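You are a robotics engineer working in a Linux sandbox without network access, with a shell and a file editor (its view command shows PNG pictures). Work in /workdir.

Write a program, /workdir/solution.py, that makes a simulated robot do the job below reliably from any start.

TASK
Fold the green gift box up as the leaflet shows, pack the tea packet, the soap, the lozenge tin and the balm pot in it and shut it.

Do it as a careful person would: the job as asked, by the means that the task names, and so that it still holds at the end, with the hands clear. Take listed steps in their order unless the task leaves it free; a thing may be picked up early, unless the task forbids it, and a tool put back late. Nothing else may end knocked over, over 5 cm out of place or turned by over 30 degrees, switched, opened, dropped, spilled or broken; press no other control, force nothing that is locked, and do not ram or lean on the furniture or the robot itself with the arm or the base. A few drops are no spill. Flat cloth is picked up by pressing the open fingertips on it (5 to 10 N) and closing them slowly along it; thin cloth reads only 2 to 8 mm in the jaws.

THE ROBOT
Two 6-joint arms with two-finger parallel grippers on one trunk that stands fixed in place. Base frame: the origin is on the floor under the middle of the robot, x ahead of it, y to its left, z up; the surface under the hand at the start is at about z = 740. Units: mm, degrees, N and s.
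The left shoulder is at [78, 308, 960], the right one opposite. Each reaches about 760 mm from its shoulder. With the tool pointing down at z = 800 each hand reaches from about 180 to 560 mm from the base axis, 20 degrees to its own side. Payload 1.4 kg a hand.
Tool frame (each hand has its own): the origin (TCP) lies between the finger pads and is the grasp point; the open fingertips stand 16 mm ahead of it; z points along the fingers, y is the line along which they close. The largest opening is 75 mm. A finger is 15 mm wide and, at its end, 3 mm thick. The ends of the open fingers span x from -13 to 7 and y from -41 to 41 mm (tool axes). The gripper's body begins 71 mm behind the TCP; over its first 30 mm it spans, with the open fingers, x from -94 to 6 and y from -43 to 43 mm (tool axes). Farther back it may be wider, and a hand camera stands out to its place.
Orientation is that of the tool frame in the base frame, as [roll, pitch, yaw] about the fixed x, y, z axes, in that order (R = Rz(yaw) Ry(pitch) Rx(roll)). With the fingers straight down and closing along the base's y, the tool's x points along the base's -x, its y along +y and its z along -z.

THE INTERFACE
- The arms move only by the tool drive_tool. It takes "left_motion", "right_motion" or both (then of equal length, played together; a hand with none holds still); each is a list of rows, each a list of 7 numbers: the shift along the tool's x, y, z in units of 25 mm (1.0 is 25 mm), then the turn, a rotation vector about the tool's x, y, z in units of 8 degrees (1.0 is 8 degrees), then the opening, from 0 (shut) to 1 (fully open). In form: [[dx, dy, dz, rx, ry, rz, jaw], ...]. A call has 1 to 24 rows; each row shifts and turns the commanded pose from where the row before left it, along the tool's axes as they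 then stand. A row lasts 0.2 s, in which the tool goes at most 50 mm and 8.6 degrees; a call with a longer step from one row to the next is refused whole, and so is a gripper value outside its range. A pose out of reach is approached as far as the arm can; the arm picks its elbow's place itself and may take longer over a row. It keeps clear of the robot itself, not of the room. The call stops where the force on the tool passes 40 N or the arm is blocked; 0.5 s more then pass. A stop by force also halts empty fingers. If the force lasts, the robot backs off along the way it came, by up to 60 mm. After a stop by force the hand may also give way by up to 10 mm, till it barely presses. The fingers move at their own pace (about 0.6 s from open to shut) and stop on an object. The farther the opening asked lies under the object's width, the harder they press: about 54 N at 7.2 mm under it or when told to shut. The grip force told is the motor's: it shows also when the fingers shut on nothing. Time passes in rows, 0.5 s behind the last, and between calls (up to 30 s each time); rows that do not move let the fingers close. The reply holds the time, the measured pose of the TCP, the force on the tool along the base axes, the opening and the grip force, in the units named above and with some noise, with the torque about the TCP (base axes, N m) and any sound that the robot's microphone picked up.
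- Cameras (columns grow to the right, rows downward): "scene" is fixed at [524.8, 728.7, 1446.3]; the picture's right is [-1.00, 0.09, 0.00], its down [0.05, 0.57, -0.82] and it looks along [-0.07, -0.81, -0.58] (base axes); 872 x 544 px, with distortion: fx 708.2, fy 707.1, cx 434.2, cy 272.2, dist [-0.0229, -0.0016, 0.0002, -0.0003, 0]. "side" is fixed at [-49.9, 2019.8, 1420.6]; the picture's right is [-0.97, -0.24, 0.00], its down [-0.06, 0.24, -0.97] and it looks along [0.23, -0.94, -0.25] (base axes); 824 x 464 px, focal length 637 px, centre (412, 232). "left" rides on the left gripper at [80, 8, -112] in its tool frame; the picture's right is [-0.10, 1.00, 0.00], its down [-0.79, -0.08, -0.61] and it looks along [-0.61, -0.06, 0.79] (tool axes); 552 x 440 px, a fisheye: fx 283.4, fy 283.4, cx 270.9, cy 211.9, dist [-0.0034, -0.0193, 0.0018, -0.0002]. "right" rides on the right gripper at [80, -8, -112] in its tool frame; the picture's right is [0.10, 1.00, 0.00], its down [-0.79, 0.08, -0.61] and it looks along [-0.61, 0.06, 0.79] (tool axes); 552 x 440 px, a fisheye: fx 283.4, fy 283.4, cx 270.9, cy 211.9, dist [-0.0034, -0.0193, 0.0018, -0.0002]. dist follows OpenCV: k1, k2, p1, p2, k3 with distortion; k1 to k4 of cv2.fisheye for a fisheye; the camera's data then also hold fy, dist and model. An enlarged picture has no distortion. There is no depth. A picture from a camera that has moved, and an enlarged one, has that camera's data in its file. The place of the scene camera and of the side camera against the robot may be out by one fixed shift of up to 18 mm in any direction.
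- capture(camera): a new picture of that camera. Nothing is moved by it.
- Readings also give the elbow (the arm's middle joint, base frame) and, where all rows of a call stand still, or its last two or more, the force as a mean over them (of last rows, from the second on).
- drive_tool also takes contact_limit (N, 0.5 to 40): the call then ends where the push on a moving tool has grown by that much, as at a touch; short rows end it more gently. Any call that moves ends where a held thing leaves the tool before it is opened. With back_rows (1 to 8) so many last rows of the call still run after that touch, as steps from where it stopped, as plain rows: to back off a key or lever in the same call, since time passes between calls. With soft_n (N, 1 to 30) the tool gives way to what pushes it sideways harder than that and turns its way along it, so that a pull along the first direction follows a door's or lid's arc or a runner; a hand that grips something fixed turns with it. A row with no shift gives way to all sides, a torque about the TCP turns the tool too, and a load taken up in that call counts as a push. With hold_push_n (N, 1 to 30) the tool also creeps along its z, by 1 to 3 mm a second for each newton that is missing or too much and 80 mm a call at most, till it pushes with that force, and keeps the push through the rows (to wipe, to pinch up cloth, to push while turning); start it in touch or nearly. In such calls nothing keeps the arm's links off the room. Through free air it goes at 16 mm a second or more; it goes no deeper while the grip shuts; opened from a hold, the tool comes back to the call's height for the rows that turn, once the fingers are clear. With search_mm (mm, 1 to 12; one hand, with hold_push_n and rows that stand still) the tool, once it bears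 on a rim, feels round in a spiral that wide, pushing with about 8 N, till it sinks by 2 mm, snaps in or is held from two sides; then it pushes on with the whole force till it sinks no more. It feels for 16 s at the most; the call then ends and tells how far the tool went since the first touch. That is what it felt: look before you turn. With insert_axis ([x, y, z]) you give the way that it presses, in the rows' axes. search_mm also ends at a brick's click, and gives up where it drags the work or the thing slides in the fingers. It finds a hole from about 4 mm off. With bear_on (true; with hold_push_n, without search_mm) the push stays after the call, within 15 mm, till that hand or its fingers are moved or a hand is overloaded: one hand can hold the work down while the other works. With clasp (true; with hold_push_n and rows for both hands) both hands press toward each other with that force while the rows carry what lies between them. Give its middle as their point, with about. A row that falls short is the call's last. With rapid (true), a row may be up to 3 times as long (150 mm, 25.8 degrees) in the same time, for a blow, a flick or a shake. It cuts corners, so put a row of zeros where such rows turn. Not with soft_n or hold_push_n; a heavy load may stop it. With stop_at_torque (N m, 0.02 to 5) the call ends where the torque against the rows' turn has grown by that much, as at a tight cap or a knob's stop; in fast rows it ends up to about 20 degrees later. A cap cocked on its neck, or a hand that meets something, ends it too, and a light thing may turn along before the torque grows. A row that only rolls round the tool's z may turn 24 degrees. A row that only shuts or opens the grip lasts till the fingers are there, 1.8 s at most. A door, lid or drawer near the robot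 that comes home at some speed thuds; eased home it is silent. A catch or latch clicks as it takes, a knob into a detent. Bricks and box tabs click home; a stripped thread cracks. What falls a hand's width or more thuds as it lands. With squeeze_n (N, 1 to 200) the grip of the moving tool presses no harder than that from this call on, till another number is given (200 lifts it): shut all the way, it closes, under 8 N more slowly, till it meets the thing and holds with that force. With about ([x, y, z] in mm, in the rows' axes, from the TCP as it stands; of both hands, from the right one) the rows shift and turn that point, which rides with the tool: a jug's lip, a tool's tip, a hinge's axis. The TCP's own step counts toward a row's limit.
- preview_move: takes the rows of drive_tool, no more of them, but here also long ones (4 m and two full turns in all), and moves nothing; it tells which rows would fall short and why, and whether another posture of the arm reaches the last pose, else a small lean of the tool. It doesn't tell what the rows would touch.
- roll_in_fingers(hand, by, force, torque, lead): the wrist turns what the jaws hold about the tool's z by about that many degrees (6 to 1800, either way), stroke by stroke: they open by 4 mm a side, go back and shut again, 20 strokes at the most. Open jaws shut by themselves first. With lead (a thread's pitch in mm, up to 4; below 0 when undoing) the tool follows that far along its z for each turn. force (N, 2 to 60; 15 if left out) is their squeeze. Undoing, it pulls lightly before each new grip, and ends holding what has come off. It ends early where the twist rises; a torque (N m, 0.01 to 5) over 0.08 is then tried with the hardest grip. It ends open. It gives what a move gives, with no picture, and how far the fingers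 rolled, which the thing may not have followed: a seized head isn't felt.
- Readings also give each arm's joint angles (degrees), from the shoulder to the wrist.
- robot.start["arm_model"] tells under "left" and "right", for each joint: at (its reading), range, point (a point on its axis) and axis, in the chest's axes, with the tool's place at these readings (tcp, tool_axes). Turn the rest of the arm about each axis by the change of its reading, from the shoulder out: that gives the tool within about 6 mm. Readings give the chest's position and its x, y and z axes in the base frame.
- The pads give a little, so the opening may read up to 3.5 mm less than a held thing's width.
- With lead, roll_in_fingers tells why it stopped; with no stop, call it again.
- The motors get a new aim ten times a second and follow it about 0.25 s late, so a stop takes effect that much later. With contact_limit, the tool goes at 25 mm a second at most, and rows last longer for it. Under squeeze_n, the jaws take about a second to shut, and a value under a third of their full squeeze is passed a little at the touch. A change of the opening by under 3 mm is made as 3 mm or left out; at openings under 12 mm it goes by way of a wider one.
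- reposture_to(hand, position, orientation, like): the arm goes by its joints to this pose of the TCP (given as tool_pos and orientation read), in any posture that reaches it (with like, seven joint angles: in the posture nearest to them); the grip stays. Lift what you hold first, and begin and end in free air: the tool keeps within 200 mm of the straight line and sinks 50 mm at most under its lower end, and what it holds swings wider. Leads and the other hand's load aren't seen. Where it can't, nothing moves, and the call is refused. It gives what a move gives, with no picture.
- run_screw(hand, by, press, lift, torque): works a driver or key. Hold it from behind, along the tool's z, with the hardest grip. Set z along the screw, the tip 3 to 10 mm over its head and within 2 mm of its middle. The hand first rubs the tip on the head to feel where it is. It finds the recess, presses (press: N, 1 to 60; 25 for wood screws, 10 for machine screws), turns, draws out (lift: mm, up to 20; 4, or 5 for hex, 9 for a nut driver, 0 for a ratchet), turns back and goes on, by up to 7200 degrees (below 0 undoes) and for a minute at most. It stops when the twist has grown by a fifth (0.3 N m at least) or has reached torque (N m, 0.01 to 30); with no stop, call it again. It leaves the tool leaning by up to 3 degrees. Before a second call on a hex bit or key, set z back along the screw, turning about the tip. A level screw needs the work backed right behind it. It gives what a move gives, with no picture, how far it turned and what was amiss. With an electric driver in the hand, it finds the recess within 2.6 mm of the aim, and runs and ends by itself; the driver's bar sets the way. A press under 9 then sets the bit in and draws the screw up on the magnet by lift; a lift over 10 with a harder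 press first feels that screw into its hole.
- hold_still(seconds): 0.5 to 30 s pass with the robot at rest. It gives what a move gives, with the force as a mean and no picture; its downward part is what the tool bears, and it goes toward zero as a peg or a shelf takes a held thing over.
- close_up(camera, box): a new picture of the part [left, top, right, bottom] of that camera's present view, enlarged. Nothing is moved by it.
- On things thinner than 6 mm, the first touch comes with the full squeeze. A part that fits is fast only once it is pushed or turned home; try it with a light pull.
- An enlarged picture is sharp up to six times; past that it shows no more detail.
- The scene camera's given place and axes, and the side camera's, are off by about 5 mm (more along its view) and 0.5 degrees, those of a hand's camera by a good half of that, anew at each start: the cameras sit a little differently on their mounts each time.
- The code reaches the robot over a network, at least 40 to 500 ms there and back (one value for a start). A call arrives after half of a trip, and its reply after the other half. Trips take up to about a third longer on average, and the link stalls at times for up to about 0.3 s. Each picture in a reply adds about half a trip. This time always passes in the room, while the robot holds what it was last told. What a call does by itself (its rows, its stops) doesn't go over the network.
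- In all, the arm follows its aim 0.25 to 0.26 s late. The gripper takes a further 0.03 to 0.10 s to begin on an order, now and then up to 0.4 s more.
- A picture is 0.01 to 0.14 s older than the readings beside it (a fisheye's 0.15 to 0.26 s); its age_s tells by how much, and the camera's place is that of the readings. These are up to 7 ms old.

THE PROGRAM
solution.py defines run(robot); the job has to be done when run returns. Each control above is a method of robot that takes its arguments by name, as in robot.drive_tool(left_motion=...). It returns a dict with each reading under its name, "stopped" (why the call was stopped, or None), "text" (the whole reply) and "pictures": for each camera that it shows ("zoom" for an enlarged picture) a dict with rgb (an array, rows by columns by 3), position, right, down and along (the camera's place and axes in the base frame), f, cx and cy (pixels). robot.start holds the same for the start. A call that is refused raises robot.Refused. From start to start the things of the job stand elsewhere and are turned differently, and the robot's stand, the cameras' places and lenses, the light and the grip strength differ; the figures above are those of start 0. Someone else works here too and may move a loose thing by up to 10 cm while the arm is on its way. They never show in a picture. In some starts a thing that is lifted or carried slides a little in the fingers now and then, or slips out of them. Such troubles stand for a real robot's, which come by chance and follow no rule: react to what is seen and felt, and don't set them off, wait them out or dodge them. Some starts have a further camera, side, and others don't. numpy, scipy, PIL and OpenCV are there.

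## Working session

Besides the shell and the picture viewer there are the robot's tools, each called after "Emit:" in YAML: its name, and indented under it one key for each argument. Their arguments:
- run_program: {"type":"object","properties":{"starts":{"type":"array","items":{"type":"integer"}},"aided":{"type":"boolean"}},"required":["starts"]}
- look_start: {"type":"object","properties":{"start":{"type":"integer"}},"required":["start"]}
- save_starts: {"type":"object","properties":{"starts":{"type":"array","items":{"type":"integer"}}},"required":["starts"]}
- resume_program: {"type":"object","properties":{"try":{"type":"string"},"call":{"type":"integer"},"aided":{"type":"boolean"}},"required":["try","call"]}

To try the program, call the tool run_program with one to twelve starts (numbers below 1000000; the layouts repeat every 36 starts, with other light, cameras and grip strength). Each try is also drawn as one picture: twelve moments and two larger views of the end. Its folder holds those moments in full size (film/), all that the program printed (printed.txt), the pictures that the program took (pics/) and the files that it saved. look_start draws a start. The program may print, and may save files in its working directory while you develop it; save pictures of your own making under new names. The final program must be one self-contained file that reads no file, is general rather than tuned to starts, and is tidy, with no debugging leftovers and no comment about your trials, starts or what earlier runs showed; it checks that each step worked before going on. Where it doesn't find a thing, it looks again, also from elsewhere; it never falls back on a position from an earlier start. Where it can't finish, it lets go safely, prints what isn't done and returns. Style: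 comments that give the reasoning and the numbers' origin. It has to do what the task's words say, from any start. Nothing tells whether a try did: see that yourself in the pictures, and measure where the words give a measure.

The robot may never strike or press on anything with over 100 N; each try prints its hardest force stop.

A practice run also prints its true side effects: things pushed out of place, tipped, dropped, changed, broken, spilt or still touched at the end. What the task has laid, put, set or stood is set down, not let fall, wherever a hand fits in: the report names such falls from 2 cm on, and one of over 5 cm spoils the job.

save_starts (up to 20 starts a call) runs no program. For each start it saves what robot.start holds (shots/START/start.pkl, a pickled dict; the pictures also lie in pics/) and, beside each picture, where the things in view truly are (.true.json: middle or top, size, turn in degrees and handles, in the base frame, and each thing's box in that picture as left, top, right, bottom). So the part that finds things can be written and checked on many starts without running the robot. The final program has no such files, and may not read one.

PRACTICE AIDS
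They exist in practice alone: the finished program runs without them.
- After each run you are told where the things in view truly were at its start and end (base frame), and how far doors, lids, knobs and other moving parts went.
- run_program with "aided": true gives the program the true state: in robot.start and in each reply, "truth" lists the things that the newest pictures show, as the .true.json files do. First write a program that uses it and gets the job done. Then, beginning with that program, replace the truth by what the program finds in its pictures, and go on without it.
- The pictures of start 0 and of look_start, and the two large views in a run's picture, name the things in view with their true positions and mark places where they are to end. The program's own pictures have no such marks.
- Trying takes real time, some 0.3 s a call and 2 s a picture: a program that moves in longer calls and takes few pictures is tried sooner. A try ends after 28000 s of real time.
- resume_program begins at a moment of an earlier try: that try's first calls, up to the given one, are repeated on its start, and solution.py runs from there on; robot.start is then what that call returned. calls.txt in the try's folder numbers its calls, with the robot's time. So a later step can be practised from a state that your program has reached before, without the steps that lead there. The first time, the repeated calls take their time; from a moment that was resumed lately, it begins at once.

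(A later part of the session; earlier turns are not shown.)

```bash
cd /workdir; python3 - <<'E'
import json,glob,pickle
for i in range(36):
    th={}
    for f in glob.glob(f'shots/{i}/pics/*.true.json'):
        for t in json.load(open(f))['things']: th.setdefault(t['name'],t)
    s=pickle.load(open(f'shots/{i}/start.pkl','rb'))
    b=th['green gift box']
    print(i,'box',b['centre'],b['size'],b['yaw'],'|',' '.join(f"{n.split()[0]}{[int(v) for v in th[n]['centre'][:2]]}{[int(v) for v in th[n]['size']]}{int(th[n]['yaw'])}" for n in ['tea packet','soap','lozenge tin','balm pot'] if n in th), 'cam',s['pictures']['scene']['position'].round(), len(th), 'side' in s['pictures'])
    if i==3:
        for n,t in th.items(): print('   ',t)
E
```

```text
0 box [407.0, -266.0, 741.0] [172.0, 151.0, 2.0] -169.0 | tea[459, 7][66, 46, 20]-89 soap[462, 103][60, 42, 20]-89 lozenge[546, 100][58, 38, 18]-89 balm[543, 4][46, 46, 19]-91 cam [ 525.  729. 1446.] 16 True
1 box [489.0, -212.0, 741.0] [172.0, 151.0, 2.0] -163.0 | tea[388, 76][66, 46, 20]-92 soap[395, 172][60, 42, 20]-92 lozenge[478, 166][58, 38, 18]-92 balm[472, 70][46, 46, 19]-94 cam [-137. -701. 1343.] 16 True
2 box [470.0, -248.0, 741.0] [172.0, 151.0, 2.0] 151.0 | tea[397, 56][66, 46, 20]-82 soap[387, 151][60, 42, 20]-82 lozenge[471, 160][58, 38, 18]-82 balm[481, 64][46, 46, 19]-84 cam [-266.  415. 1423.] 16 True
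3 box [521.0, -254.0, 741.0] [172.0, 151.0, 2.0] 159.0 | tea[426, 81][66, 46, 20]-106 soap[456, 172][60, 42, 20]-106 lozenge[536, 146][58, 38, 18]-106 balm[506, 55][46, 46, 19]-108 cam [ 256. -793. 1526.] 16 True
    {'name': 'green gift box', 'centre': [521.0, -254.0, 741.0], 'size': [172.0, 151.0, 2.0], 'yaw': 159.0, 'tilt': 0, 'foot_top_z': [740.0, 742.0], 'box': [325, 253, 443, 287]}
    {'name': 'tea packet', 'centre': [426.0, 81.0, 758.0], 'size': [66.0, 46.0, 20.0], 'yaw': -106.0, 'tilt': 0, 'foot_top_z': [748.0, 768.0], 'box': [346, 312, 401, 347]}
    {'name': 'green gift box inside', 'top': [520.0, -256.0, 742.0], 'size': [146.0, 116.0], 'yaw': 159.0}
    {'name': 'soap', 'centre': [456.0, 172.0, 758.0], 'size': [60.0, 42.0, 20.0], 'yaw': -106.0, 'tilt': 0, 'foot_top_z': [748.0, 768.0], 'box': [299, 335, 355, 373]}
    {'name': 'lozenge tin', 'centre': [536.0, 146.0, 757.0], 'size': [58.0, 38.0, 18.0], 'yaw': -106.0, 'tilt': 0, 'foot_top_z': [748.0, 766.0], 'box': [255, 324, 304, 355]}
    {'name': 'balm pot', 'centre': [506.0, 55.0, 757.0], 'size': [46.0, 46.0, 19.0], 'yaw': -108.0, 'tilt': 0, 'foot_top_z': [748.0, 767.0], 'box': [312, 306, 344, 329]}
    {'name': 'green gift box right side', 'centre': [417.0, -214.0, 741.0], 'moves': 'turns', 'axis': [0.36, 0.93, 0.0], 'pivot': [440.0, -223.0, 741.0], 'now': 0.0, 'shut_open': [90.0, 0.0], 'box': [396, 267, 465, 292]}
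    {'name': 'green gift box right front ear', 'centre': [455.0, -119.0, 741.0], 'handles': [[467.0, -100.0, 741.0]], 'moves': 'turns', 'axis': [0.93, -0.36, 0.0], 'pivot': [443.0, -146.0, 741.0], 'now': -0.0, 'shut_open': [90.0, 0.0], 'box': [376, 287, 418, 301]}
    {'name': 'green gift box right back ear', 'centre': [382.0, -307.0, 741.0], 'handles': [[379.0, -327.0, 741.0]], 'moves': 'turns', 'axis': [-0.93, 0.36, 0.0], 'pivot': [391.0, -282.0, 741.0], 'now': 0.0, 'shut_open': [90.0, 0.0], 'box': [445, 261, 474, 272]}
    {'name': 'green gift box front wall', 'centre': [557.0, -161.0, 741.0], 'moves': 'turns', 'axis': [0.93, -0.36, 0.0], 'pivot': [548.0, -184.0, 741.0], 'now': -0.0, 'shut_open': [90.0, 0.0], 'box': [305, 270, 395, 295]}
    {'name': 'green gift box wall top', 'centre': [567.0, -136.0, 741.0], 'moves': 'turns', 'axis': [0.93, -0.36, 0.0], 'pivot': [565.0, -139.0, 741.0], 'now': -0.0, 'shut_open': [90.0, 0.0], 'box': [305, 276, 376, 295]}
    {'name': 'green gift box right lid wing', 'centre': [355.0, -403.0, 741.0], 'handles': [[337.0, -409.0, 741.0]], 'moves': 'turns', 'axis': [0.36, 0.93, 0.0], 'pivot': [373.0, -407.0, 741.0], 'now': 0.0, 'shut_open': [90.0, 0.0], 'box': [458, 248, 504, 262]}
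    {'name': 'green gift box inner wall', 'centre': [576.0, -111.0, 741.0], 'handles': [[582.0, -96.0, 741.0]], 'moves': 'turns', 'axis': [0.93, -0.36, 0.0], 'pivot': [568.0, -133.0, 741.0], 'now': -0.0, 'shut_open': [90.0, 0.0], 'box': [286, 277, 374, 303]}
    {'name': 'green gift box back wall', 'centre': [484.0, -348.0, 741.0], 'moves': 'turns', 'axis': [-0.93, 0.36, 0.0], 'pivot': [493.0, -325.0, 741.0], 'now': -0.0, 'shut_open': [90.0, 0.0], 'box': [377, 248, 458, 268]}
    {'name': 'goods board', 'centre': [481.0, 113.0, 744.0], 'size': [200.0, 170.0, 8.0], 'yaw': -108.0, 'tilt': 0, 'foot_top_z': [740.0, 748.0], 'box': [228, 312, 420, 390]}
    {'name': 'green gift box lid', 'centre': [450.0, -437.0, 741.0], 'moves': 'turns', 'axis': [-0.93, 0.36, 0.0], 'pivot': [476.0, -370.0, 741.0], 'now': 0.0, 'shut_open': [90.0, 0.0], 'box': [392, 236, 492, 261]}
4 box [470.0, -253.0, 741.0] [172.0, 151.0, 2.0] 168.0 | tea[423, 41][66, 46, 20]-90 soap[426, 137][60, 42, 20]-90 lozenge[509, 135][58, 38, 18]-90 balm[507, 39][46, 46, 19]-92 cam [ 972.  108. 1534.] 16 True
5 box [458.0, -284.0, 741.0] [172.0, 151.0, 2.0] 144.0 | tea[437, -7][66, 46, 20]-94 soap[448, 88][60, 42, 20]-94 lozenge[532, 79][58, 38, 18]-94 balm[521, -16][46, 46, 19]-96 cam [ -51. -748. 1444.] 16 True
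6 box [497.0, -212.0, 741.0] [172.0, 151.0, 2.0] 171.0 | tea[379, 76][66, 46, 20]-97 soap[395, 170][60, 42, 20]-97 lozenge[478, 156][58, 38, 18]-97 balm[462, 62][46, 46, 19]-99 cam [ 684. -777. 1560.] 16 True
7 box [490.0, -160.0, 741.0] [172.0, 151.0, 2.0] -152.0 | tea[423, 85][66, 46, 20]-77 soap[406, 179][60, 42, 20]-77 lozenge[488, 195][58, 38, 18]-77 balm[506, 100][46, 46, 19]-79 cam [ 338. -711. 1550.] 16 True
8 box [478.0, -245.0, 741.0] [172.0, 151.0, 2.0] -152.0 | tea[462, 67][66, 46, 20]-86 soap[459, 163][60, 42, 20]-86 lozenge[543, 166][58, 38, 18]-86 balm[546, 70][46, 46, 19]-88 cam [ 471.  795. 1451.] 16 True
9 box [473.0, -202.0, 741.0] [172.0, 151.0, 2.0] 166.0 | tea[390, 62][66, 46, 20]-97 soap[405, 157][60, 42, 20]-97 lozenge[488, 144][58, 38, 18]-97 balm[473, 50][46, 46, 19]-99 cam [   7. -774. 1349.] 16 True
10 box [443.0, -295.0, 741.0] [172.0, 151.0, 2.0] 154.0 | tea[384, 31][66, 46, 20]-104 soap[411, 123][60, 42, 20]-104 lozenge[491, 100][58, 38, 18]-104 balm[465, 8][46, 46, 19]-106 cam [ 293.  627. 1591.] 16 True
11 box [470.0, -257.0, 741.0] [172.0, 151.0, 2.0] 141.0 | tea[402, 0][66, 46, 20]-92 soap[409, 95][60, 42, 20]-92 lozenge[492, 89][58, 38, 18]-92 balm[485, -7][46, 46, 19]-94 cam [ 882.  137. 1521.] 16 True
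12 box [487.0, -261.0, 741.0] [172.0, 151.0, 2.0] 145.0 | tea[429, 28][66, 46, 20]-84 soap[422, 124][60, 42, 20]-84 lozenge[506, 130][58, 38, 18]-84 balm[513, 34][46, 46, 19]-86 cam [ 367. -720. 1593.] 16 True
13 box [381.0, -260.0, 741.0] [172.0, 151.0, 2.0] -171.0 | tea[403, -10][66, 46, 20]-91 soap[409, 86][60, 42, 20]-91 lozenge[493, 81][58, 38, 18]-91 balm[487, -15][46, 46, 19]-93 cam [ 254.  478. 1688.] 16 True
14 box [493.0, -234.0, 741.0] [172.0, 151.0, 2.0] 163.0 | tea[427, 47][66, 46, 20]-85 soap[422, 143][60, 42, 20]-85 lozenge[506, 147][58, 38, 18]-85 balm[511, 51][46, 46, 19]-87 cam [ -31.  378. 1624.] 16 True
15 box [417.0, -201.0, 741.0] [172.0, 151.0, 2.0] 164.0 | tea[387, 77][66, 46, 20]-92 soap[394, 173][60, 42, 20]-92 lozenge[478, 166][58, 38, 18]-92 balm[471, 71][46, 46, 19]-94 cam [ 305. -803. 1470.] 16 True
16 box [469.0, -185.0, 741.0] [172.0, 151.0, 2.0] -158.0 | tea[438, 74][66, 46, 20]-92 soap[444, 170][60, 42, 20]-92 lozenge[528, 165][58, 38, 18]-92 balm[522, 69][46, 46, 19]-94 cam [ 755. -602. 1612.] 16 True
17 box [394.0, -249.0, 741.0] [172.0, 151.0, 2.0] 165.0 | tea[430, 21][66, 46, 20]-86 soap[427, 117][60, 42, 20]-86 lozenge[511, 119][58, 38, 18]-86 balm[514, 23][46, 46, 19]-88 cam [  74. -769. 1488.] 16 True
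18 box [368.0, -257.0, 741.0] [172.0, 151.0, 2.0] 171.0 | tea[430, 7][66, 46, 20]-98 soap[448, 101][60, 42, 20]-98 lozenge[530, 86][58, 38, 18]-98 balm[513, -8][46, 46, 19]-100 cam [-158. -718. 1427.] 16 True
19 box [394.0, -259.0, 741.0] [172.0, 151.0, 2.0] 142.0 | tea[450, -5][66, 46, 20]-98 soap[467, 90][60, 42, 20]-98 lozenge[550, 75][58, 38, 18]-98 balm[533, -19][46, 46, 19]-100 cam [-100.  551. 1986.] 16 True
20 box [286.0, -210.0, 741.0] [172.0, 151.0, 2.0] -178.0 | tea[242, 127][66, 46, 20]-115 soap[285, 213][60, 42, 20]-115 lozenge[360, 175][58, 38, 18]-115 balm[317, 90][46, 46, 19]-117 cam [ 609.  547. 1342.] 16 True
21 box [465.0, -195.0, 741.0] [172.0, 151.0, 2.0] 159.0 | tea[421, 52][66, 46, 20]-83 soap[412, 148][60, 42, 20]-83 lozenge[496, 155][58, 38, 18]-83 balm[505, 59][46, 46, 19]-85 cam [ 886.  159. 1623.] 16 True
22 box [503.0, -239.0, 741.0] [172.0, 151.0, 2.0] -146.0 | tea[466, 39][66, 46, 20]-94 soap[476, 135][60, 42, 20]-94 lozenge[560, 126][58, 38, 18]-94 balm[550, 31][46, 46, 19]-96 cam [ 386. -726. 1616.] 16 True
23 box [466.0, -237.0, 741.0] [172.0, 151.0, 2.0] 171.0 | tea[422, 7][66, 46, 20]-91 soap[428, 103][60, 42, 20]-91 lozenge[512, 98][58, 38, 18]-91 balm[506, 2][46, 46, 19]-93 cam [  13. -734. 1474.] 16 True
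24 box [485.0, -245.0, 741.0] [172.0, 151.0, 2.0] -158.0 | tea[447, 50][66, 46, 20]-92 soap[453, 146][60, 42, 20]-92 lozenge[537, 140][58, 38, 18]-92 balm[531, 45][46, 46, 19]-94 cam [ 472.  603. 1393.] 16 True
25 box [424.0, -193.0, 741.0] [172.0, 151.0, 2.0] -171.0 | tea[394, 82][66, 46, 20]-92 soap[400, 178][60, 42, 20]-92 lozenge[484, 173][58, 38, 18]-92 balm[478, 77][46, 46, 19]-94 cam [   2. -723. 1439.] 16 True
26 box [526.0, -240.0, 741.0] [172.0, 151.0, 2.0] -157.0 | tea[447, 52][66, 46, 20]-84 soap[441, 148][60, 42, 20]-84 lozenge[525, 154][58, 38, 18]-84 balm[531, 58][46, 46, 19]-86 cam [ 262.  681. 1624.] 16 True
27 box [513.0, -237.0, 741.0] [172.0, 151.0, 2.0] -175.0 | tea[424, 63][66, 46, 20]-85 soap[420, 159][60, 42, 20]-85 lozenge[504, 163][58, 38, 18]-85 balm[508, 67][46, 46, 19]-87 cam [ 503. -754. 1599.] 16 True
28 box [457.0, -244.0, 741.0] [172.0, 151.0, 2.0] 179.0 | tea[484, 14][66, 46, 20]-86 soap[480, 110][60, 42, 20]-86 lozenge[564, 113][58, 38, 18]-86 balm[568, 17][46, 46, 19]-88 cam [ 968.  686. 1437.] 16 True
29 box [424.0, -239.0, 741.0] [172.0, 151.0, 2.0] -174.0 | tea[441, 32][66, 46, 20]-73 soap[416, 125][60, 42, 20]-73 lozenge[497, 147][58, 38, 18]-73 balm[523, 54][46, 46, 19]-75 cam [-116.  401. 1628.] 16 True
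30 box [431.0, -247.0, 741.0] [172.0, 151.0, 2.0] -165.0 | tea[436, 3][66, 46, 20]-93 soap[444, 98][60, 42, 20]-93 lozenge[528, 91][58, 38, 18]-93 balm[519, -4][46, 46, 19]-95 cam [ -72. -678. 1495.] 16 True
31 box [472.0, -175.0, 741.0] [172.0, 151.0, 2.0] -145.0 | tea[427, 82][66, 46, 20]-62 soap[386, 168][60, 42, 20]-62 lozenge[461, 205][58, 38, 18]-62 balm[503, 119][46, 46, 19]-64 cam [ 603. -740. 1544.] 16 True
32 box [309.0, -162.0, 741.0] [172.0, 151.0, 2.0] 110.0 | tea[485, 75][66, 46, 20]-139 soap[560, 135][60, 42, 20]-139 lozenge[612, 69][58, 38, 18]-139 balm[538, 9][46, 46, 19]-141 cam [ 731.  460. 1484.] 16 True
33 box [418.0, -226.0, 741.0] [172.0, 151.0, 2.0] 172.0 | tea[380, 35][66, 46, 20]-89 soap[382, 131][60, 42, 20]-89 lozenge[466, 129][58, 38, 18]-89 balm[464, 33][46, 46, 19]-91 cam [ 132. -773. 1484.] 16 True
34 box [506.0, -247.0, 741.0] [172.0, 151.0, 2.0] -175.0 | tea[448, 42][66, 46, 20]-84 soap[441, 138][60, 42, 20]-84 lozenge[525, 144][58, 38, 18]-84 balm[532, 48][46, 46, 19]-86 cam [ 465. -677. 1677.] 16 True
35 box [424.0, -231.0, 741.0] [172.0, 151.0, 2.0] -174.0 | tea[407, 21][66, 46, 20]-89 soap[408, 117][60, 42, 20]-89 lozenge[492, 116][58, 38, 18]-89 balm[491, 20][46, 46, 19]-91 cam [ -80. -643. 1485.] 16 True
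```

```bash
cd /workdir; cat > solution.py <<'E'
import numpy as np, cv2, json
def sv(name, r):
    for c,p in r['pictures'].items():
        cv2.imwrite(f'{name}_{c}.png', p['rgb'][:,:,::-1])
def run(robot):
    print(json.dumps(robot.start.get('truth'), default=str))
    for i,b in enumerate([[520,80,870,370],[560,85,720,200],[700,120,865,240],[530,160,690,275],[660,190,850,310],[360,260,760,470]]):
        r=robot.close_up(camera='scene', box=b)
        sv(f'z{i}', r)
        print(r['text'])
        print({k:(v if k!='rgb' else v.shape) for k,v in r['pictures']['zoom'].items()})
    print(json.dumps(r.get('truth'), default=str))
E
```

```text
(no output)
```

Emit:
run_program:
  starts: [1]
  aided: true

```text
start 1: the program ran to its end; ended at 3 s after 6 calls; force stops 0; side effects: none; picture: runs/003_start1/film.png
truly, at the start (base frame, mm): green gift box middle [489.0, -212.0, 741.0], turned -163.0 degrees; tea packet middle [388.0, 76.0, 758.0], turned -92.0 degrees; green gift box inside top [490.0, -213.0, 742.0], turned -163.0 degrees; soap middle [395.0, 172.0, 758.0], turned -92.0 degrees; lozenge tin middle [478.0, 166.0, 757.0], turned -92.0 degrees; balm pot middle [472.0, 70.0, 757.0], turned -94.0 degrees; green gift box right front ear middle [354.0, -148.0, 741.0], turned to -0.0 degrees (shut 90.0, open 0.0); green gift box right side middle [384.0, -245.0, 741.0], turned to 0.0 degrees (shut 90.0, open 0.0); goods board middle [433.0, 121.0, 744.0], turned -94.0 degrees; green gift box front wall middle [460.0, -116.0, 741.0], turned to -0.0 degrees (shut 90.0, open 0.0); green gift box wall top middle [451.0, -91.0, 741.0], turned to -0.0 degrees (shut 90.0, open 0.0); green gift box inner wall middle [443.0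, -65.0, 741.0], turned to -0.0 degrees (shut 90.0, open 0.0); green gift box right back ear middle [414.0, -340.0, 741.0], turned to 0.0 degrees (shut 90.0, open 0.0); green gift box back wall middle [519.0, -307.0, 741.0], turned to -0.0 degrees (shut 90.0, open 0.0); green gift box left front ear middle [564.0, -82.0, 741.0], turned to -0.0 degrees (shut 90.0, open 0.0); green gift box left side middle [595.0, -179.0, 741.0], turned to 0.0 degrees (shut 90.0, open 0.0)
truly, at the end (base frame, mm): green gift box middle [489.0, -212.0, 741.0], turned -163.0 degrees; tea packet middle [388.0, 76.0, 758.0], turned -92.0 degrees; green gift box inside top [490.0, -213.0, 742.0], turned -163.0 degrees; soap middle [395.0, 172.0, 758.0], turned -92.0 degrees; lozenge tin middle [478.0, 166.0, 757.0], turned -92.0 degrees; balm pot middle [472.0, 70.0, 757.0], turned -94.0 degrees; green gift box right front ear middle [354.0, -148.0, 741.0], turned to -0.0 degrees (shut 90.0, open 0.0); green gift box right side middle [384.0, -245.0, 741.0], turned to 0.0 degrees (shut 90.0, open 0.0); goods board middle [433.0, 121.0, 744.0], turned -94.0 degrees; green gift box front wall middle [460.0, -116.0, 741.0], turned to -0.0 degrees (shut 90.0, open 0.0); green gift box wall top middle [451.0, -91.0, 741.0], turned to -0.0 degrees (shut 90.0, open 0.0); green gift box inner wall middle [443.0, -65.0, 741.0], turned to -0.0 degrees (shut 90.0, open 0.0); green gift box right back ear middle [414.0, -340.0, 741.0], turned to 0.0 degrees (shut 90.0, open 0.0); green gift box back wall middle [519.0, -307.0, 741.0], turned to -0.0 degrees (shut 90.0, open 0.0); green gift box left front ear middle [564.0, -82.0, 741.0], turned to -0.0 degrees (shut 90.0, open 0.0); green gift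 box left side middle [595.0, -179.0, 741.0], turned to 0.0 degrees (shut 90.0, open 0.0)
truly, parts that move: green gift box right front ear turns from 90 (shut) to 0 (open) degrees: -0 at the start, -0 to -0 on the way, -0 at the end; green gift box right side turns from 90 (shut) to 0 (open) degrees: 0 at the start, 0 to 0 on the way, 0 at the end; green gift box front wall turns from 90 (shut) to 0 (open) degrees: -0 at the start, -0 to -0 on the way, -0 at the end; green gift box wall top turns from 90 (shut) to 0 (open) degrees: -0 at the start, -0 to -0 on the way, -0 at the end; green gift box inner wall turns from 90 (shut) to 0 (open) degrees: -0 at the start, -0 to -0 on the way, -0 at the end; green gift box right back ear turns from 90 (shut) to 0 (open) degrees: 0 at the start, 0 to 0 on the way, 0 at the end; green gift box back wall turns from 90 (shut) to 0 (open) degrees: -0 at the start, -0 to -0 on the way, -0 at the end; green gift box left front ear turns from 90 (shut) to 0 (open) degrees: -0 at the start, -0 to -0 on the way, -0 at the end
en gift box inside", "top": [490.0, -213.0, 742.0], "size": [146.0, 116.0], "yaw": -163.0}, {"name": "soap", "centre": [395.0, 172.0, 758.0], "size": [60.0, 42.0, 20.0], "yaw": -92.0, "tilt": 0, "foot_top_z": [748.0, 768.0]}, {"name": "lozenge tin", "centre": [478.0, 166.0, 757.0], "size": [58.0, 38.0, 18.0], "yaw": -92.0, "tilt": 0, "foot_top_z": [748.0, 766.0]}, {"name": "balm pot", "centre": [472.0, 70.0, 757.0], "size": [46.0, 46.0, 19.0], "yaw": -94.0, "tilt": 0, "foot_top_z": [748.0, 767.0]}, {"name": "green gift box right front ear", "centre": [354.0, -148.0, 741.0], "handles": [[351.0, -125.0, 741.0]], "moves": "turns", "axis": [0.95, 0.3, 0.0], "pivot": [362.0, -176.0, 741.0], "now": -0.0, "shut_open":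 [90.0, 0.0]}, {"name": "green gift box right side", "centre": [384.0, -245.0, 741.0], "moves": "turns", "axis": [-0.3, 0.95, 0.0], "pivot": [407.0, -238.0, 741.0], "now": 0.0, "shut_open": [90.0, 0.0]}, {"name": "goods board", "centre": [433.0, 121.0, 744.0], "size": [200.0, 170.0, 8.0], "yaw": -94.0, "tilt": 0, "foot_top_z": [740.0, 748.0]}, {"name": "green gift box front wall", "centre": [460.0, -116.0, 741.0], "moves": "turns", "axis": [0.95, 0.3, 0.0], "pivot": [467.0, -140.0, 741.0], "now": -0.0, "shut_open": [90.0, 0.0]}, {"name": "green gift box wall top", "centre": [451.0, -91.0, 741.0], "moves": "turns", "axis": [0.95, 0.3, 0.0], "pivot": [452.0, -93.0, 741.0], "now": -0.0, "shut_open": [90.0, 0.0]}, {"name": "green gift box inner wall", "centre": [443.0, -65.0, 741.0], "handles": [[439.0, -50.0, 741.0]], "moves": "turns", "axis": [0.95, 0.3, 0.0], "pivot": [451.0, -88.0, 741.0], "now": -0.0, "shut_open": [90.0, 0.0]}, {"name": "green gift box right back ear", "centre": [414.0, -340.0, 741.0], "handles": [[424.0, -358.0, 741.0]], "moves": "turns", "axis": [-0.95, -0.3, 0.0], "pivot": [405.0, -314.0, 741.0], "now": 0.0, "shut_open": [90.0, 0.0]}, {"name": "green gift box back wall", "centre": [519.0, -307.0, 741.0], "moves": "turns", "axis": [-0.95, -0.3, 0.0], "pivot": [512.0, -284.0, 741.0], "now": -0.0, "shut_open": [90.0, 0.0]}, {"name": "green gift box left front ear", "centre": [564.0, -82.0, 741.0], "handles": [[548.0, -63.0, 741.0]], "moves": "turns", "axis": [0.95, 0.3, 0.0], "pivot": [574.0, -109.0, 741.0], "now": -0.0, "shut_open": [90.0, 0.0]}, {"name": "green gift box left side", "centre": [595.0, -179.0, 741.0], "moves": "turns", "axis": [0.3, -0.95, 0.0], "pivot": [572.0, -186.0, 741.0], "now": 0.0, "shut_open": [90.0, 0.0]}]
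```

```bash
cd /workdir; ls -R runs/003_start1; cut -c1-400 runs/003_start1/printed.txt | head -30; cat runs/003_start1/calls.txt
```

```text
runs/003_start1:
calls.txt
film
film.png
pics
printed.txt
solution.py
z0_zoom.png
z1_zoom.png
z2_zoom.png
z3_zoom.png
z4_zoom.png
z5_zoom.png

runs/003_start1/film:
00_0s.png
01_0s.png
02_0s.png
03_0s.png
04_0s.png
05_0s.png
06_3s.png
07_3s.png
08_3s.png
09_3s.png
10_3s.png
11_3s.png

runs/003_start1/pics:
000_left.json
000_left.png
000_right.json
000_right.png
000_scene.json
000_scene.png
000_side.json
000_side.png
001_zoom.json
001_zoom.png
002_zoom.json
002_zoom.png
003_zoom.json
003_zoom.png
004_zoom.json
004_zoom.png
005_zoom.json
005_zoom.png
006_zoom.json
006_zoom.png
[{"name": "green gift box", "centre": [489.0, -212.0, 741.0], "size": [172.0, 151.0, 2.0], "yaw": -163.0, "tilt": 0, "foot_top_z": [740.0, 742.0]}, {"name": "tea packet", "centre": [388.0, 76.0, 758.0], "size": [66.0, 46.0, 20.0], "yaw": -92.0, "tilt": 0, "foot_top_z": [748.0, 768.0]}, {"name": "green gift box inside", "top": [490.0, -213.0, 742.0], "size": [146.0, 116.0], "yaw": -163.0}, {"name":
1.86 times; it has an f, cx and cy of its own
{'position': array([-137.1, -701.2, 1342.6]), 'right': array([ 0.709 , -0.7052,  0.    ]), 'down': array([-0.3677, -0.3697, -0.8533]), 'along': array([ 0.6018,  0.605 , -0.5214]), 'f': 1291.3, 'cx': 45.6, 'cy': 361.4, 'age_s': 0.031, 'rgb': (545, 872, 3)}
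4.69 times; it has an f, cx and cy of its own
{'position': array([-137.1, -701.2, 1342.6]), 'right': array([ 0.709 , -0.7052,  0.    ]), 'down': array([-0.3677, -0.3697, -0.8533]), 'along': array([ 0.6018,  0.605 , -0.5214]), 'f': 3262.9, 'cx': -533.2, 'cy': 884.2, 'age_s': 0.086, 'rgb': (545, 872, 3)}
4.48 times; it has an f, cx and cy of its own
{'position': array([-137.1, -701.2, 1342.6]), 'right': array([ 0.709 , -0.7052,  0.    ]), 'down': array([-0.3677, -0.3697, -0.8533]), 'along': array([ 0.6018,  0.605 , -0.5214]), 'f': 3115.8, 'cx': -1121.9, 'cy': 690.0, 'age_s': 0.092, 'rgb': (545, 872, 3)}
4.71 times; it has an f, cx and cy of its own
{'position': array([-137.1, -701.2, 1342.6]), 'right': array([ 0.709 , -0.7052,  0.    ]), 'down': array([-0.3677, -0.3697, -0.8533]), 'along': array([ 0.6018,  0.605 , -0.5214]), 'f': 3281.3, 'cx': -395.5, 'cy': 531.8, 'age_s': 0.088, 'rgb': (545, 872, 3)}
4.49 times; it has an f, cx and cy of its own
{'position': array([-137.1, -701.2, 1342.6]), 'right': array([ 0.709 , -0.7052,  0.    ]), 'down': array([-0.3677, -0.3697, -0.8533]), 'along': array([ 0.6018,  0.605 , -0.5214]), 'f': 3126.4, 'cx': -1015.1, 'cy': 373.5, 'age_s': 0.073, 'rgb': (545, 872, 3)}
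2.17 times; it has an f, cx and cy of its own
{'position': array([-137.1, -701.2, 1342.6]), 'right': array([ 0.709 , -0.7052,  0.    ]), 'down': array([-0.3677, -0.3697, -0.8533]), 'along': array([ 0.6018,  0.605 , -0.5214]), 'f': 1507.6, 'cx': 160.9, 'cy': 69.6, 'age_s': 0.089, 'rgb': (545, 872, 3)}
[{"name": "green gift box", "centre": [489.0, -212.0, 741.0], "size": [172.0, 151.0, 2.0], "yaw": -163.0, "tilt": 0, "foot_top_z": [740.0, 742.0]}, {"name": "tea packet", "centre": [388.0, 76.0, 758.0], "size": [66.0, 46.0, 20.0], "yaw": -92.0, "tilt": 0, "foot_top_z": [748.0, 768.0]}, {"name": "green gift box inside", "top": [490.0, -213.0, 742.0], "size": [146.0, 116.0], "yaw": -163.0}, {"name":
1 0.2 s close_up
2 0.8 s close_up
3 1.2 s close_up
4 1.7 s close_up
5 2.1 s close_up
6 2.6 s close_up
```

```bash
cd /workdir/runs/003_start1; python3 -c "
import cv2,numpy as np
ims=[cv2.imread(f'z{i}_zoom.png') for i in range(6)]
im=np.vstack([np.hstack(ims[1:3]),np.hstack(ims[3:5])])
im=(255*(im/255.)**0.6).astype('uint8')
cv2.imwrite('/tmp/a.png',im)
im=np.hstack([ims[0],ims[5]])
im=(255*(im/255.)**0.7).astype('uint8')
cv2.imwrite('/tmp/b.png',im)
"
```

```text
(no output)
```

View /tmp/a.png

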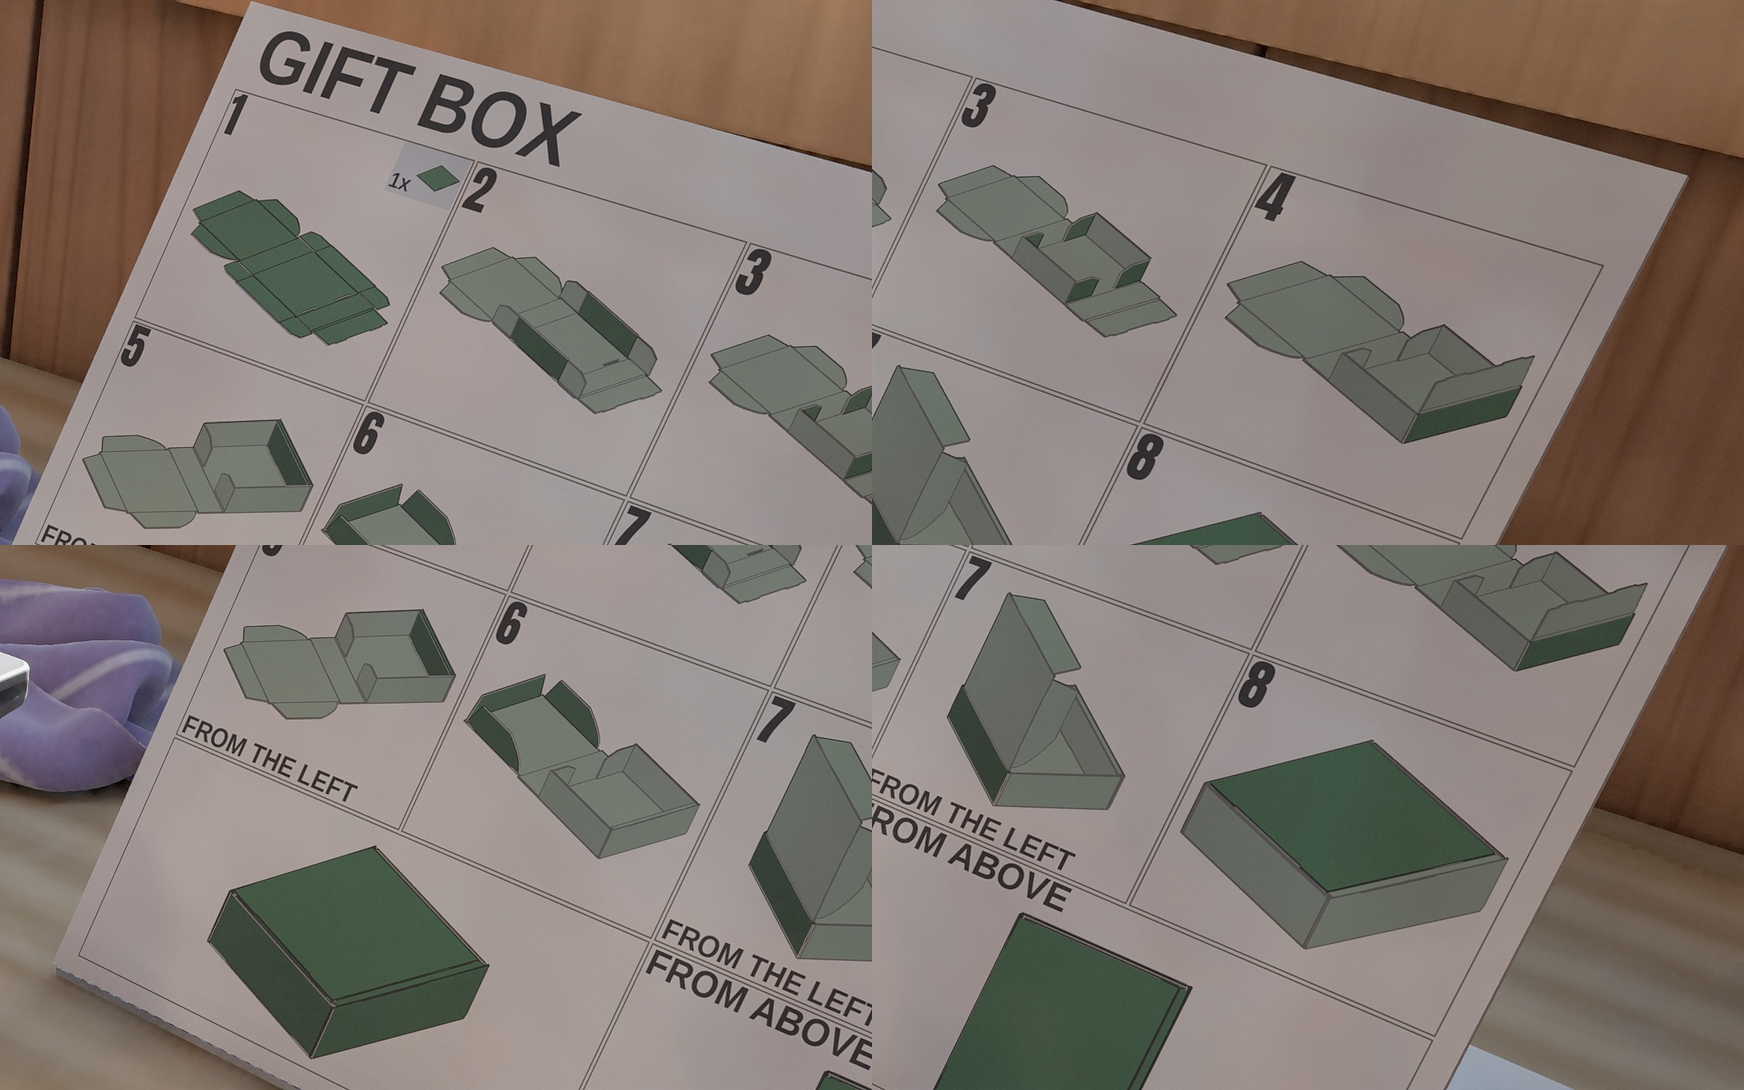

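View /tmp/b.png

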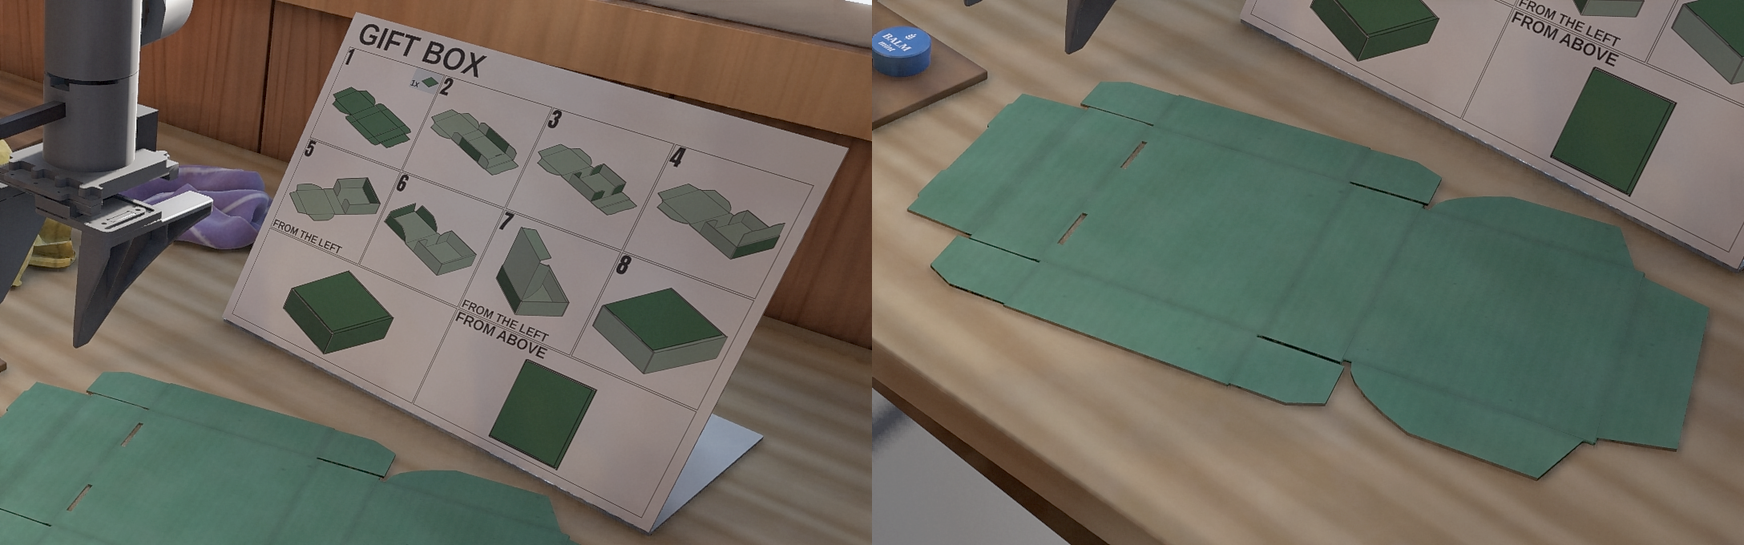

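```bash
mkdir -p /workdir/dev; cd /workdir; cat > dev/geo.py <<'E'
import json,glob,pickle,numpy as np,cv2
acc={}
def things(i):
    th={}
    for f in glob.glob(f'/workdir/shots/{i}/pics/*.true.json'):
        for t in json.load(open(f))['things']: th.setdefault(t['name'],t)
    return th
def frame(th):
    b=th['green gift box']; c=np.array(b['centre']); a=np.radians(b['yaw'])
    R=np.array([[np.cos(a),-np.sin(a),0],[np.sin(a),np.cos(a),0],[0,0,1]])
    return c,R
if __name__=='__main__':
  for i in range(36):
    th=things(i); c,R=frame(th)
    for n,t in th.items():
        if not n.startswith('green'): continue
        d=acc.setdefault(n,{})
        for k in ['centre','pivot','top']:
            if k in t: d.setdefault(k,[]).append(R.T@(np.array(t[k])-c))
        if 'handles' in t: d.setdefault('h',[]).append(R.T@(np.array(t['handles'][0])-c))
        if 'axis' in t: d.setdefault('axis',[]).append(R.T@np.array(t['axis']))
        if 'shut_open' in t: d.setdefault('so',[]).append(t['shut_open'])
  np.set_printoptions(precision=1,suppress=True)
  for n,d in acc.items(): print(n,len(next(iter(d.values()))),{k:np.mean(v,0) for k,v in d.items()})
  s=set()
  for i in range(36): s|=set(things(i))
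  print(s)
E
python3 dev/geo.py; cat runs/003_start1/pics/006_zoom.json
```

```text
green gift box 36 {'centre': array([0., 0., 0.])}
green gift box inside 36 {'top': array([-0.1,  1.5,  1. ])}
green gift box front wall 36 {'centre': array([  -0.2, -100. ,    0. ]), 'pivot': array([ -0.1, -75.5,   0. ]), 'axis': array([-1.,  0.,  0.]), 'so': array([90.,  0.])}
green gift box wall top 36 {'centre': array([  -0.2, -127. ,    0. ]), 'pivot': array([  -0.2, -124. ,    0. ]), 'axis': array([-1.,  0.,  0.]), 'so': array([90.,  0.])}
green gift box right front ear 36 {'centre': array([ 110.2, -102. ,    0. ]), 'pivot': array([110.9, -72.7,   0. ]), 'h': array([ 106. , -124.7,    0. ]), 'axis': array([-1.,  0.,  0.]), 'so': array([90.,  0.])}
green gift box inner wall 36 {'centre': array([  -0.2, -153.8,    0. ]), 'pivot': array([  -0.2, -130. ,    0. ]), 'h': array([  -0.3, -169.7,    0. ]), 'axis': array([-1.,  0.,  0.]), 'so': array([90.,  0.])}
green gift box right side 36 {'centre': array([110.6,  -0. ,   0. ]), 'pivot': array([86.3, -0. ,  0. ]), 'axis': array([-0., -1.,  0.]), 'so': array([90.,  0.])}
green gift box left front ear 23 {'centre': array([-110.6, -101.8,    0. ]), 'pivot': array([-111.3,  -72.7,    0. ]), 'h': array([-100.5, -124.6,    0. ]), 'axis': array([-1.,  0.,  0.]), 'so': array([90.,  0.])}
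green gift box left side 27 {'centre': array([-110.8,    0.1,    0. ]), 'pivot': array([-86.3,   0. ,   0. ]), 'axis': array([0., 1., 0.]), 'so': array([90.,  0.])}
green gift box back wall 35 {'centre': array([  0., 100.,   0.]), 'pivot': array([-0.1, 75.7,  0. ]), 'axis': array([ 1., -0.,  0.]), 'so': array([90.,  0.])}
green gift box right back ear 35 {'centre': array([110.4,  99.3,   0. ]), 'pivot': array([111.1,  72.7,   0. ]), 'h': array([106.1, 119.4,   0. ]), 'axis': array([ 1., -0.,  0.]), 'so': array([90.,  0.])}
green gift box left back ear 7 {'centre': array([-110.4,   99.3,    0. ]), 'pivot': array([-111.2,   72.9,    0. ]), 'h': array([-100.6,  119.6,    0. ]), 'axis': array([1., 0., 0.]), 'so': array([90.,  0.])}
green gift box right lid wing 17 {'centre': array([101.1, 198.7,   0. ]), 'pivot': array([ 82.4, 195.8,   0. ]), 'h': array([115.4, 210.1,   0. ]), 'axis': array([-0., -1.,  0.]), 'so': array([90.,  0.])}
green gift box lid 13 {'centre': array([  0.1, 195.6,   0. ]), 'pivot': array([  0.1, 124.3,   0. ]), 'axis': array([ 1., -0.,  0.]), 'so': array([90.,  0.])}
{'green gift box inside', 'tea packet', 'green gift box left front ear', 'green gift box right back ear', 'balm pot', 'lozenge tin', 'green gift box right side', 'green gift box right lid wing', 'green gift box front wall', 'green gift box wall top', 'goods board', 'green gift box left back ear', 'green gift box', 'green gift box right front ear', 'green gift box inner wall', 'soap', 'yellow t-shirt', 'green gift box left side', 'green gift box lid', 'green gift box back wall'}
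{"position": [-137.1, -701.2, 1342.6], "right": [0.709, -0.7052, 0.0], "down": [-0.3677, -0.3697, -0.8533], "along": [0.6018, 0.605, -0.5214], "f": 1507.6, "cx": 160.9, "cy": 69.6, "age_s": 0.089}
```

```bash
cd /workdir; cat > dev/cam.py <<'E'
import numpy as np, cv2
def project(cam, P):
    P=np.asarray(P,float)-np.asarray(cam['position'],float)
    x=P@np.asarray(cam['right']); y=P@np.asarray(cam['down']); z=P@np.asarray(cam['along'])
    f=cam['f']; fy=cam.get('fy',f); m=cam.get('model')
    if m=='fisheye':
        r=np.hypot(x,y)+1e-9; t=np.arctan2(r,z); k=cam['dist']
        td=t*(1+k[0]*t**2+k[1]*t**4+k[2]*t**6+k[3]*t**8)
        a=x/r*td; b=y/r*td
    else:
        z=np.maximum(z,1e-3)
        a=x/z; b=y/z
        if m=='radial':
            k1,k2,p1,p2,k3=cam['dist']; r2=a*a+b*b; s=1+k1*r2+k2*r2**2+k3*r2**3
            a,b=a*s+2*p1*a*b+p2*(r2+2*a*a), b*s+p1*(r2+2*b*b)+2*p2*a*b
    return np.stack([f*a+cam['cx'],fy*b+cam['cy']],-1)
def rect(cam,img,c,R,xr,yr,s,z=1):
    xs=np.arange(xr[0],xr[1],1/s); ys=np.arange(yr[0],yr[1],1/s)
    # image: columns = box y, rows = box x
    Y,X=np.meshgrid(ys,xs)
    P=c+np.stack([X,Y,np.full_like(X,z)],-1)@R.T
    uv=project(cam,P).astype('float32')
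    return cv2.remap(img,uv[...,0],uv[...,1],cv2.INTER_CUBIC)
E
cat > solution.py <<'E'
import numpy as np, cv2, json
def project(cam, P):
    P=np.asarray(P,float)-np.asarray(cam['position'],float)
    x=P@np.asarray(cam['right']); y=P@np.asarray(cam['down']); z=P@np.asarray(cam['along'])
    return np.stack([cam['f']*x/z+cam['cx'],cam['f']*y/z+cam['cy']],-1)
def run(robot):
    b=[t for t in robot.start['truth'] if t['name']=='green gift box'][0]
    c=np.array(b['centre']); a=np.radians(b['yaw'])
    R=np.array([[np.cos(a),-np.sin(a),0],[np.sin(a),np.cos(a),0],[0,0,1]])
    cam=robot.start['pictures']['scene']
    for y0,y1 in [(-190,330),(-190,-50),(50,190),(180,330)]:
        uv=project(cam,c+np.array([[x,y,0] for x in (-140,140) for y in (y0,y1)])@R.T)
        robot.close_up(camera='scene',box=[int(v) for v in [*np.maximum(uv.min(0),0),*np.minimum(uv.max(0),[871,543])]])
E
```

```text
(no output)
```

Emit:
run_program:
  starts: [4]
  aided: true

```text
start 4: the program ran to its end; ended at 1 s after 4 calls; force stops 0; side effects: none; picture: runs/004_start4/film.png
truly, at the start (base frame, mm): green gift box middle [470.0, -253.0, 741.0], turned 168.0 degrees; tea packet middle [423.0, 41.0, 758.0], turned -90.0 degrees; green gift box inside top [469.0, -254.0, 742.0], turned 168.0 degrees; soap middle [426.0, 137.0, 758.0], turned -90.0 degrees; lozenge tin middle [509.0, 135.0, 757.0], turned -90.0 degrees; balm pot middle [507.0, 39.0, 757.0], turned -92.0 degrees; goods board middle [466.0, 88.0, 744.0], turned -92.0 degrees; green gift box right side middle [361.0, -230.0, 741.0], turned to 0.0 degrees (shut 90.0, open 0.0); green gift box right front ear middle [382.0, -130.0, 741.0], turned to -0.0 degrees (shut 90.0, open 0.0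); green gift box right back ear middle [341.0, -327.0, 741.0], turned to 0.0 degrees (shut 90.0, open 0.0); green gift box front wall middle [490.0, -155.0, 741.0], turned to -0.0 degrees (shut 90.0, open 0.0); green gift box wall top middle [495.0, -128.0, 741.0], turned to -0.0 degrees (shut 90.0, open 0.0); green gift box inner wall middle [501.0, -102.0, 741.0], turned to -0.0 degrees (shut 90.0, open 0.0); green gift box back wall middle [449.0, -350.0, 741.0], turned to -0.0 degrees (shut 90.0, open 0.0); green gift box right lid wing middle [330.0, -427.0, 741.0], turned to 0.0 degrees (shut 90.0, open 0.0); green gift box lid middle [430.0, -444.0, 741.0], turned to 0.0 degrees (shut 90.0, open 0.0)
truly, at the end (base frame, mm): green gift box middle [470.0, -253.0, 741.0], turned 168.0 degrees; tea packet middle [423.0, 41.0, 758.0], turned -90.0 degrees; green gift box inside top [469.0, -254.0, 742.0], turned 168.0 degrees; soap middle [426.0, 137.0, 758.0], turned -90.0 degrees; lozenge tin middle [509.0, 135.0, 757.0], turned -90.0 degrees; balm pot middle [507.0, 39.0, 757.0], turned -92.0 degrees; goods board middle [466.0, 88.0, 744.0], turned -92.0 degrees; green gift box right side middle [361.0, -230.0, 741.0], turned to 0.0 degrees (shut 90.0, open 0.0); green gift box right front ear middle [382.0, -130.0, 741.0], turned to -0.0 degrees (shut 90.0, open 0.0); green gift box right back ear middle [341.0, -327.0, 741.0], turned to 0.0 degrees (shut 90.0, open 0.0); green gift box front wall middle [490.0, -155.0, 741.0], turned to -0.0 degrees (shut 90.0, open 0.0); green gift box wall top middle [495.0, -128.0, 741.0], turned to -0.0 degrees (shut 90.0, open 0.0); green gift box inner wall middle [501.0, -102.0, 741.0], turned to -0.0 degrees (shut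 90.0, open 0.0); green gift box back wall middle [449.0, -350.0, 741.0], turned to -0.0 degrees (shut 90.0, open 0.0); green gift box right lid wing middle [330.0, -427.0, 741.0], turned to 0.0 degrees (shut 90.0, open 0.0); green gift box lid middle [430.0, -444.0, 741.0], turned to 0.0 degrees (shut 90.0, open 0.0)
truly, parts that move: green gift box right side turns from 90 (shut) to 0 (open) degrees: 0 at the start, 0 to 0 on the way, 0 at the end; green gift box right front ear turns from 90 (shut) to 0 (open) degrees: -0 at the start, -0 to -0 on the way, -0 at the end; green gift box right back ear turns from 90 (shut) to 0 (open) degrees: 0 at the start, 0 to 0 on the way, 0 at the end; green gift box front wall turns from 90 (shut) to 0 (open) degrees: -0 at the start, -0 to -0 on the way, -0 at the end; green gift box wall top turns from 90 (shut) to 0 (open) degrees: -0 at the start, -0 to -0 on the way, -0 at the end; green gift box inner wall turns from 90 (shut) to 0 (open) degrees: -0 at the start, -0 to -0 on the way, -0 at the end; green gift box back wall turns from 90 (shut) to 0 (open) degrees: -0 at the start, -0 to -0 on the way, -0 at the end; green gift box right lid wing turns from 90 (shut) to 0 (open) degrees: 0 at the start, 0 to 0 on the way, 0 at the end
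```

```bash
cd /workdir/dev; cat > r1.py <<'E'
from cam import *; from geo import *
import json
c,R=frame(things(4))
d='/workdir/runs/004_start4/pics/'
cam=json.load(open(d+'001_zoom.json')); img=cv2.imread(d+'001_zoom.png')
s=3
xr=(-160,160); yr=(-210,350)
o=rect(cam,img,c,R,xr,yr,s)
o=np.clip((o.astype(float)-20)*1.7,0,255).astype('uint8')
for x in range(-150,151,50): cv2.putText(o,str(x),(0,int((x-xr[0])*s)),0,.5,(0,0,255)); cv2.line(o,(0,int((x-xr[0])*s)),(30,int((x-xr[0])*s)),(0,0,255))
for y in range(-200,351,50): cv2.putText(o,str(y),(int((y-yr[0])*s),15),0,.5,(0,0,255)); cv2.line(o,(int((y-yr[0])*s),0),(int((y-yr[0])*s),30),(0,0,255))
cv2.imwrite('/tmp/a.png',o)
E
python3 r1.py
```

```text
(no output)
```

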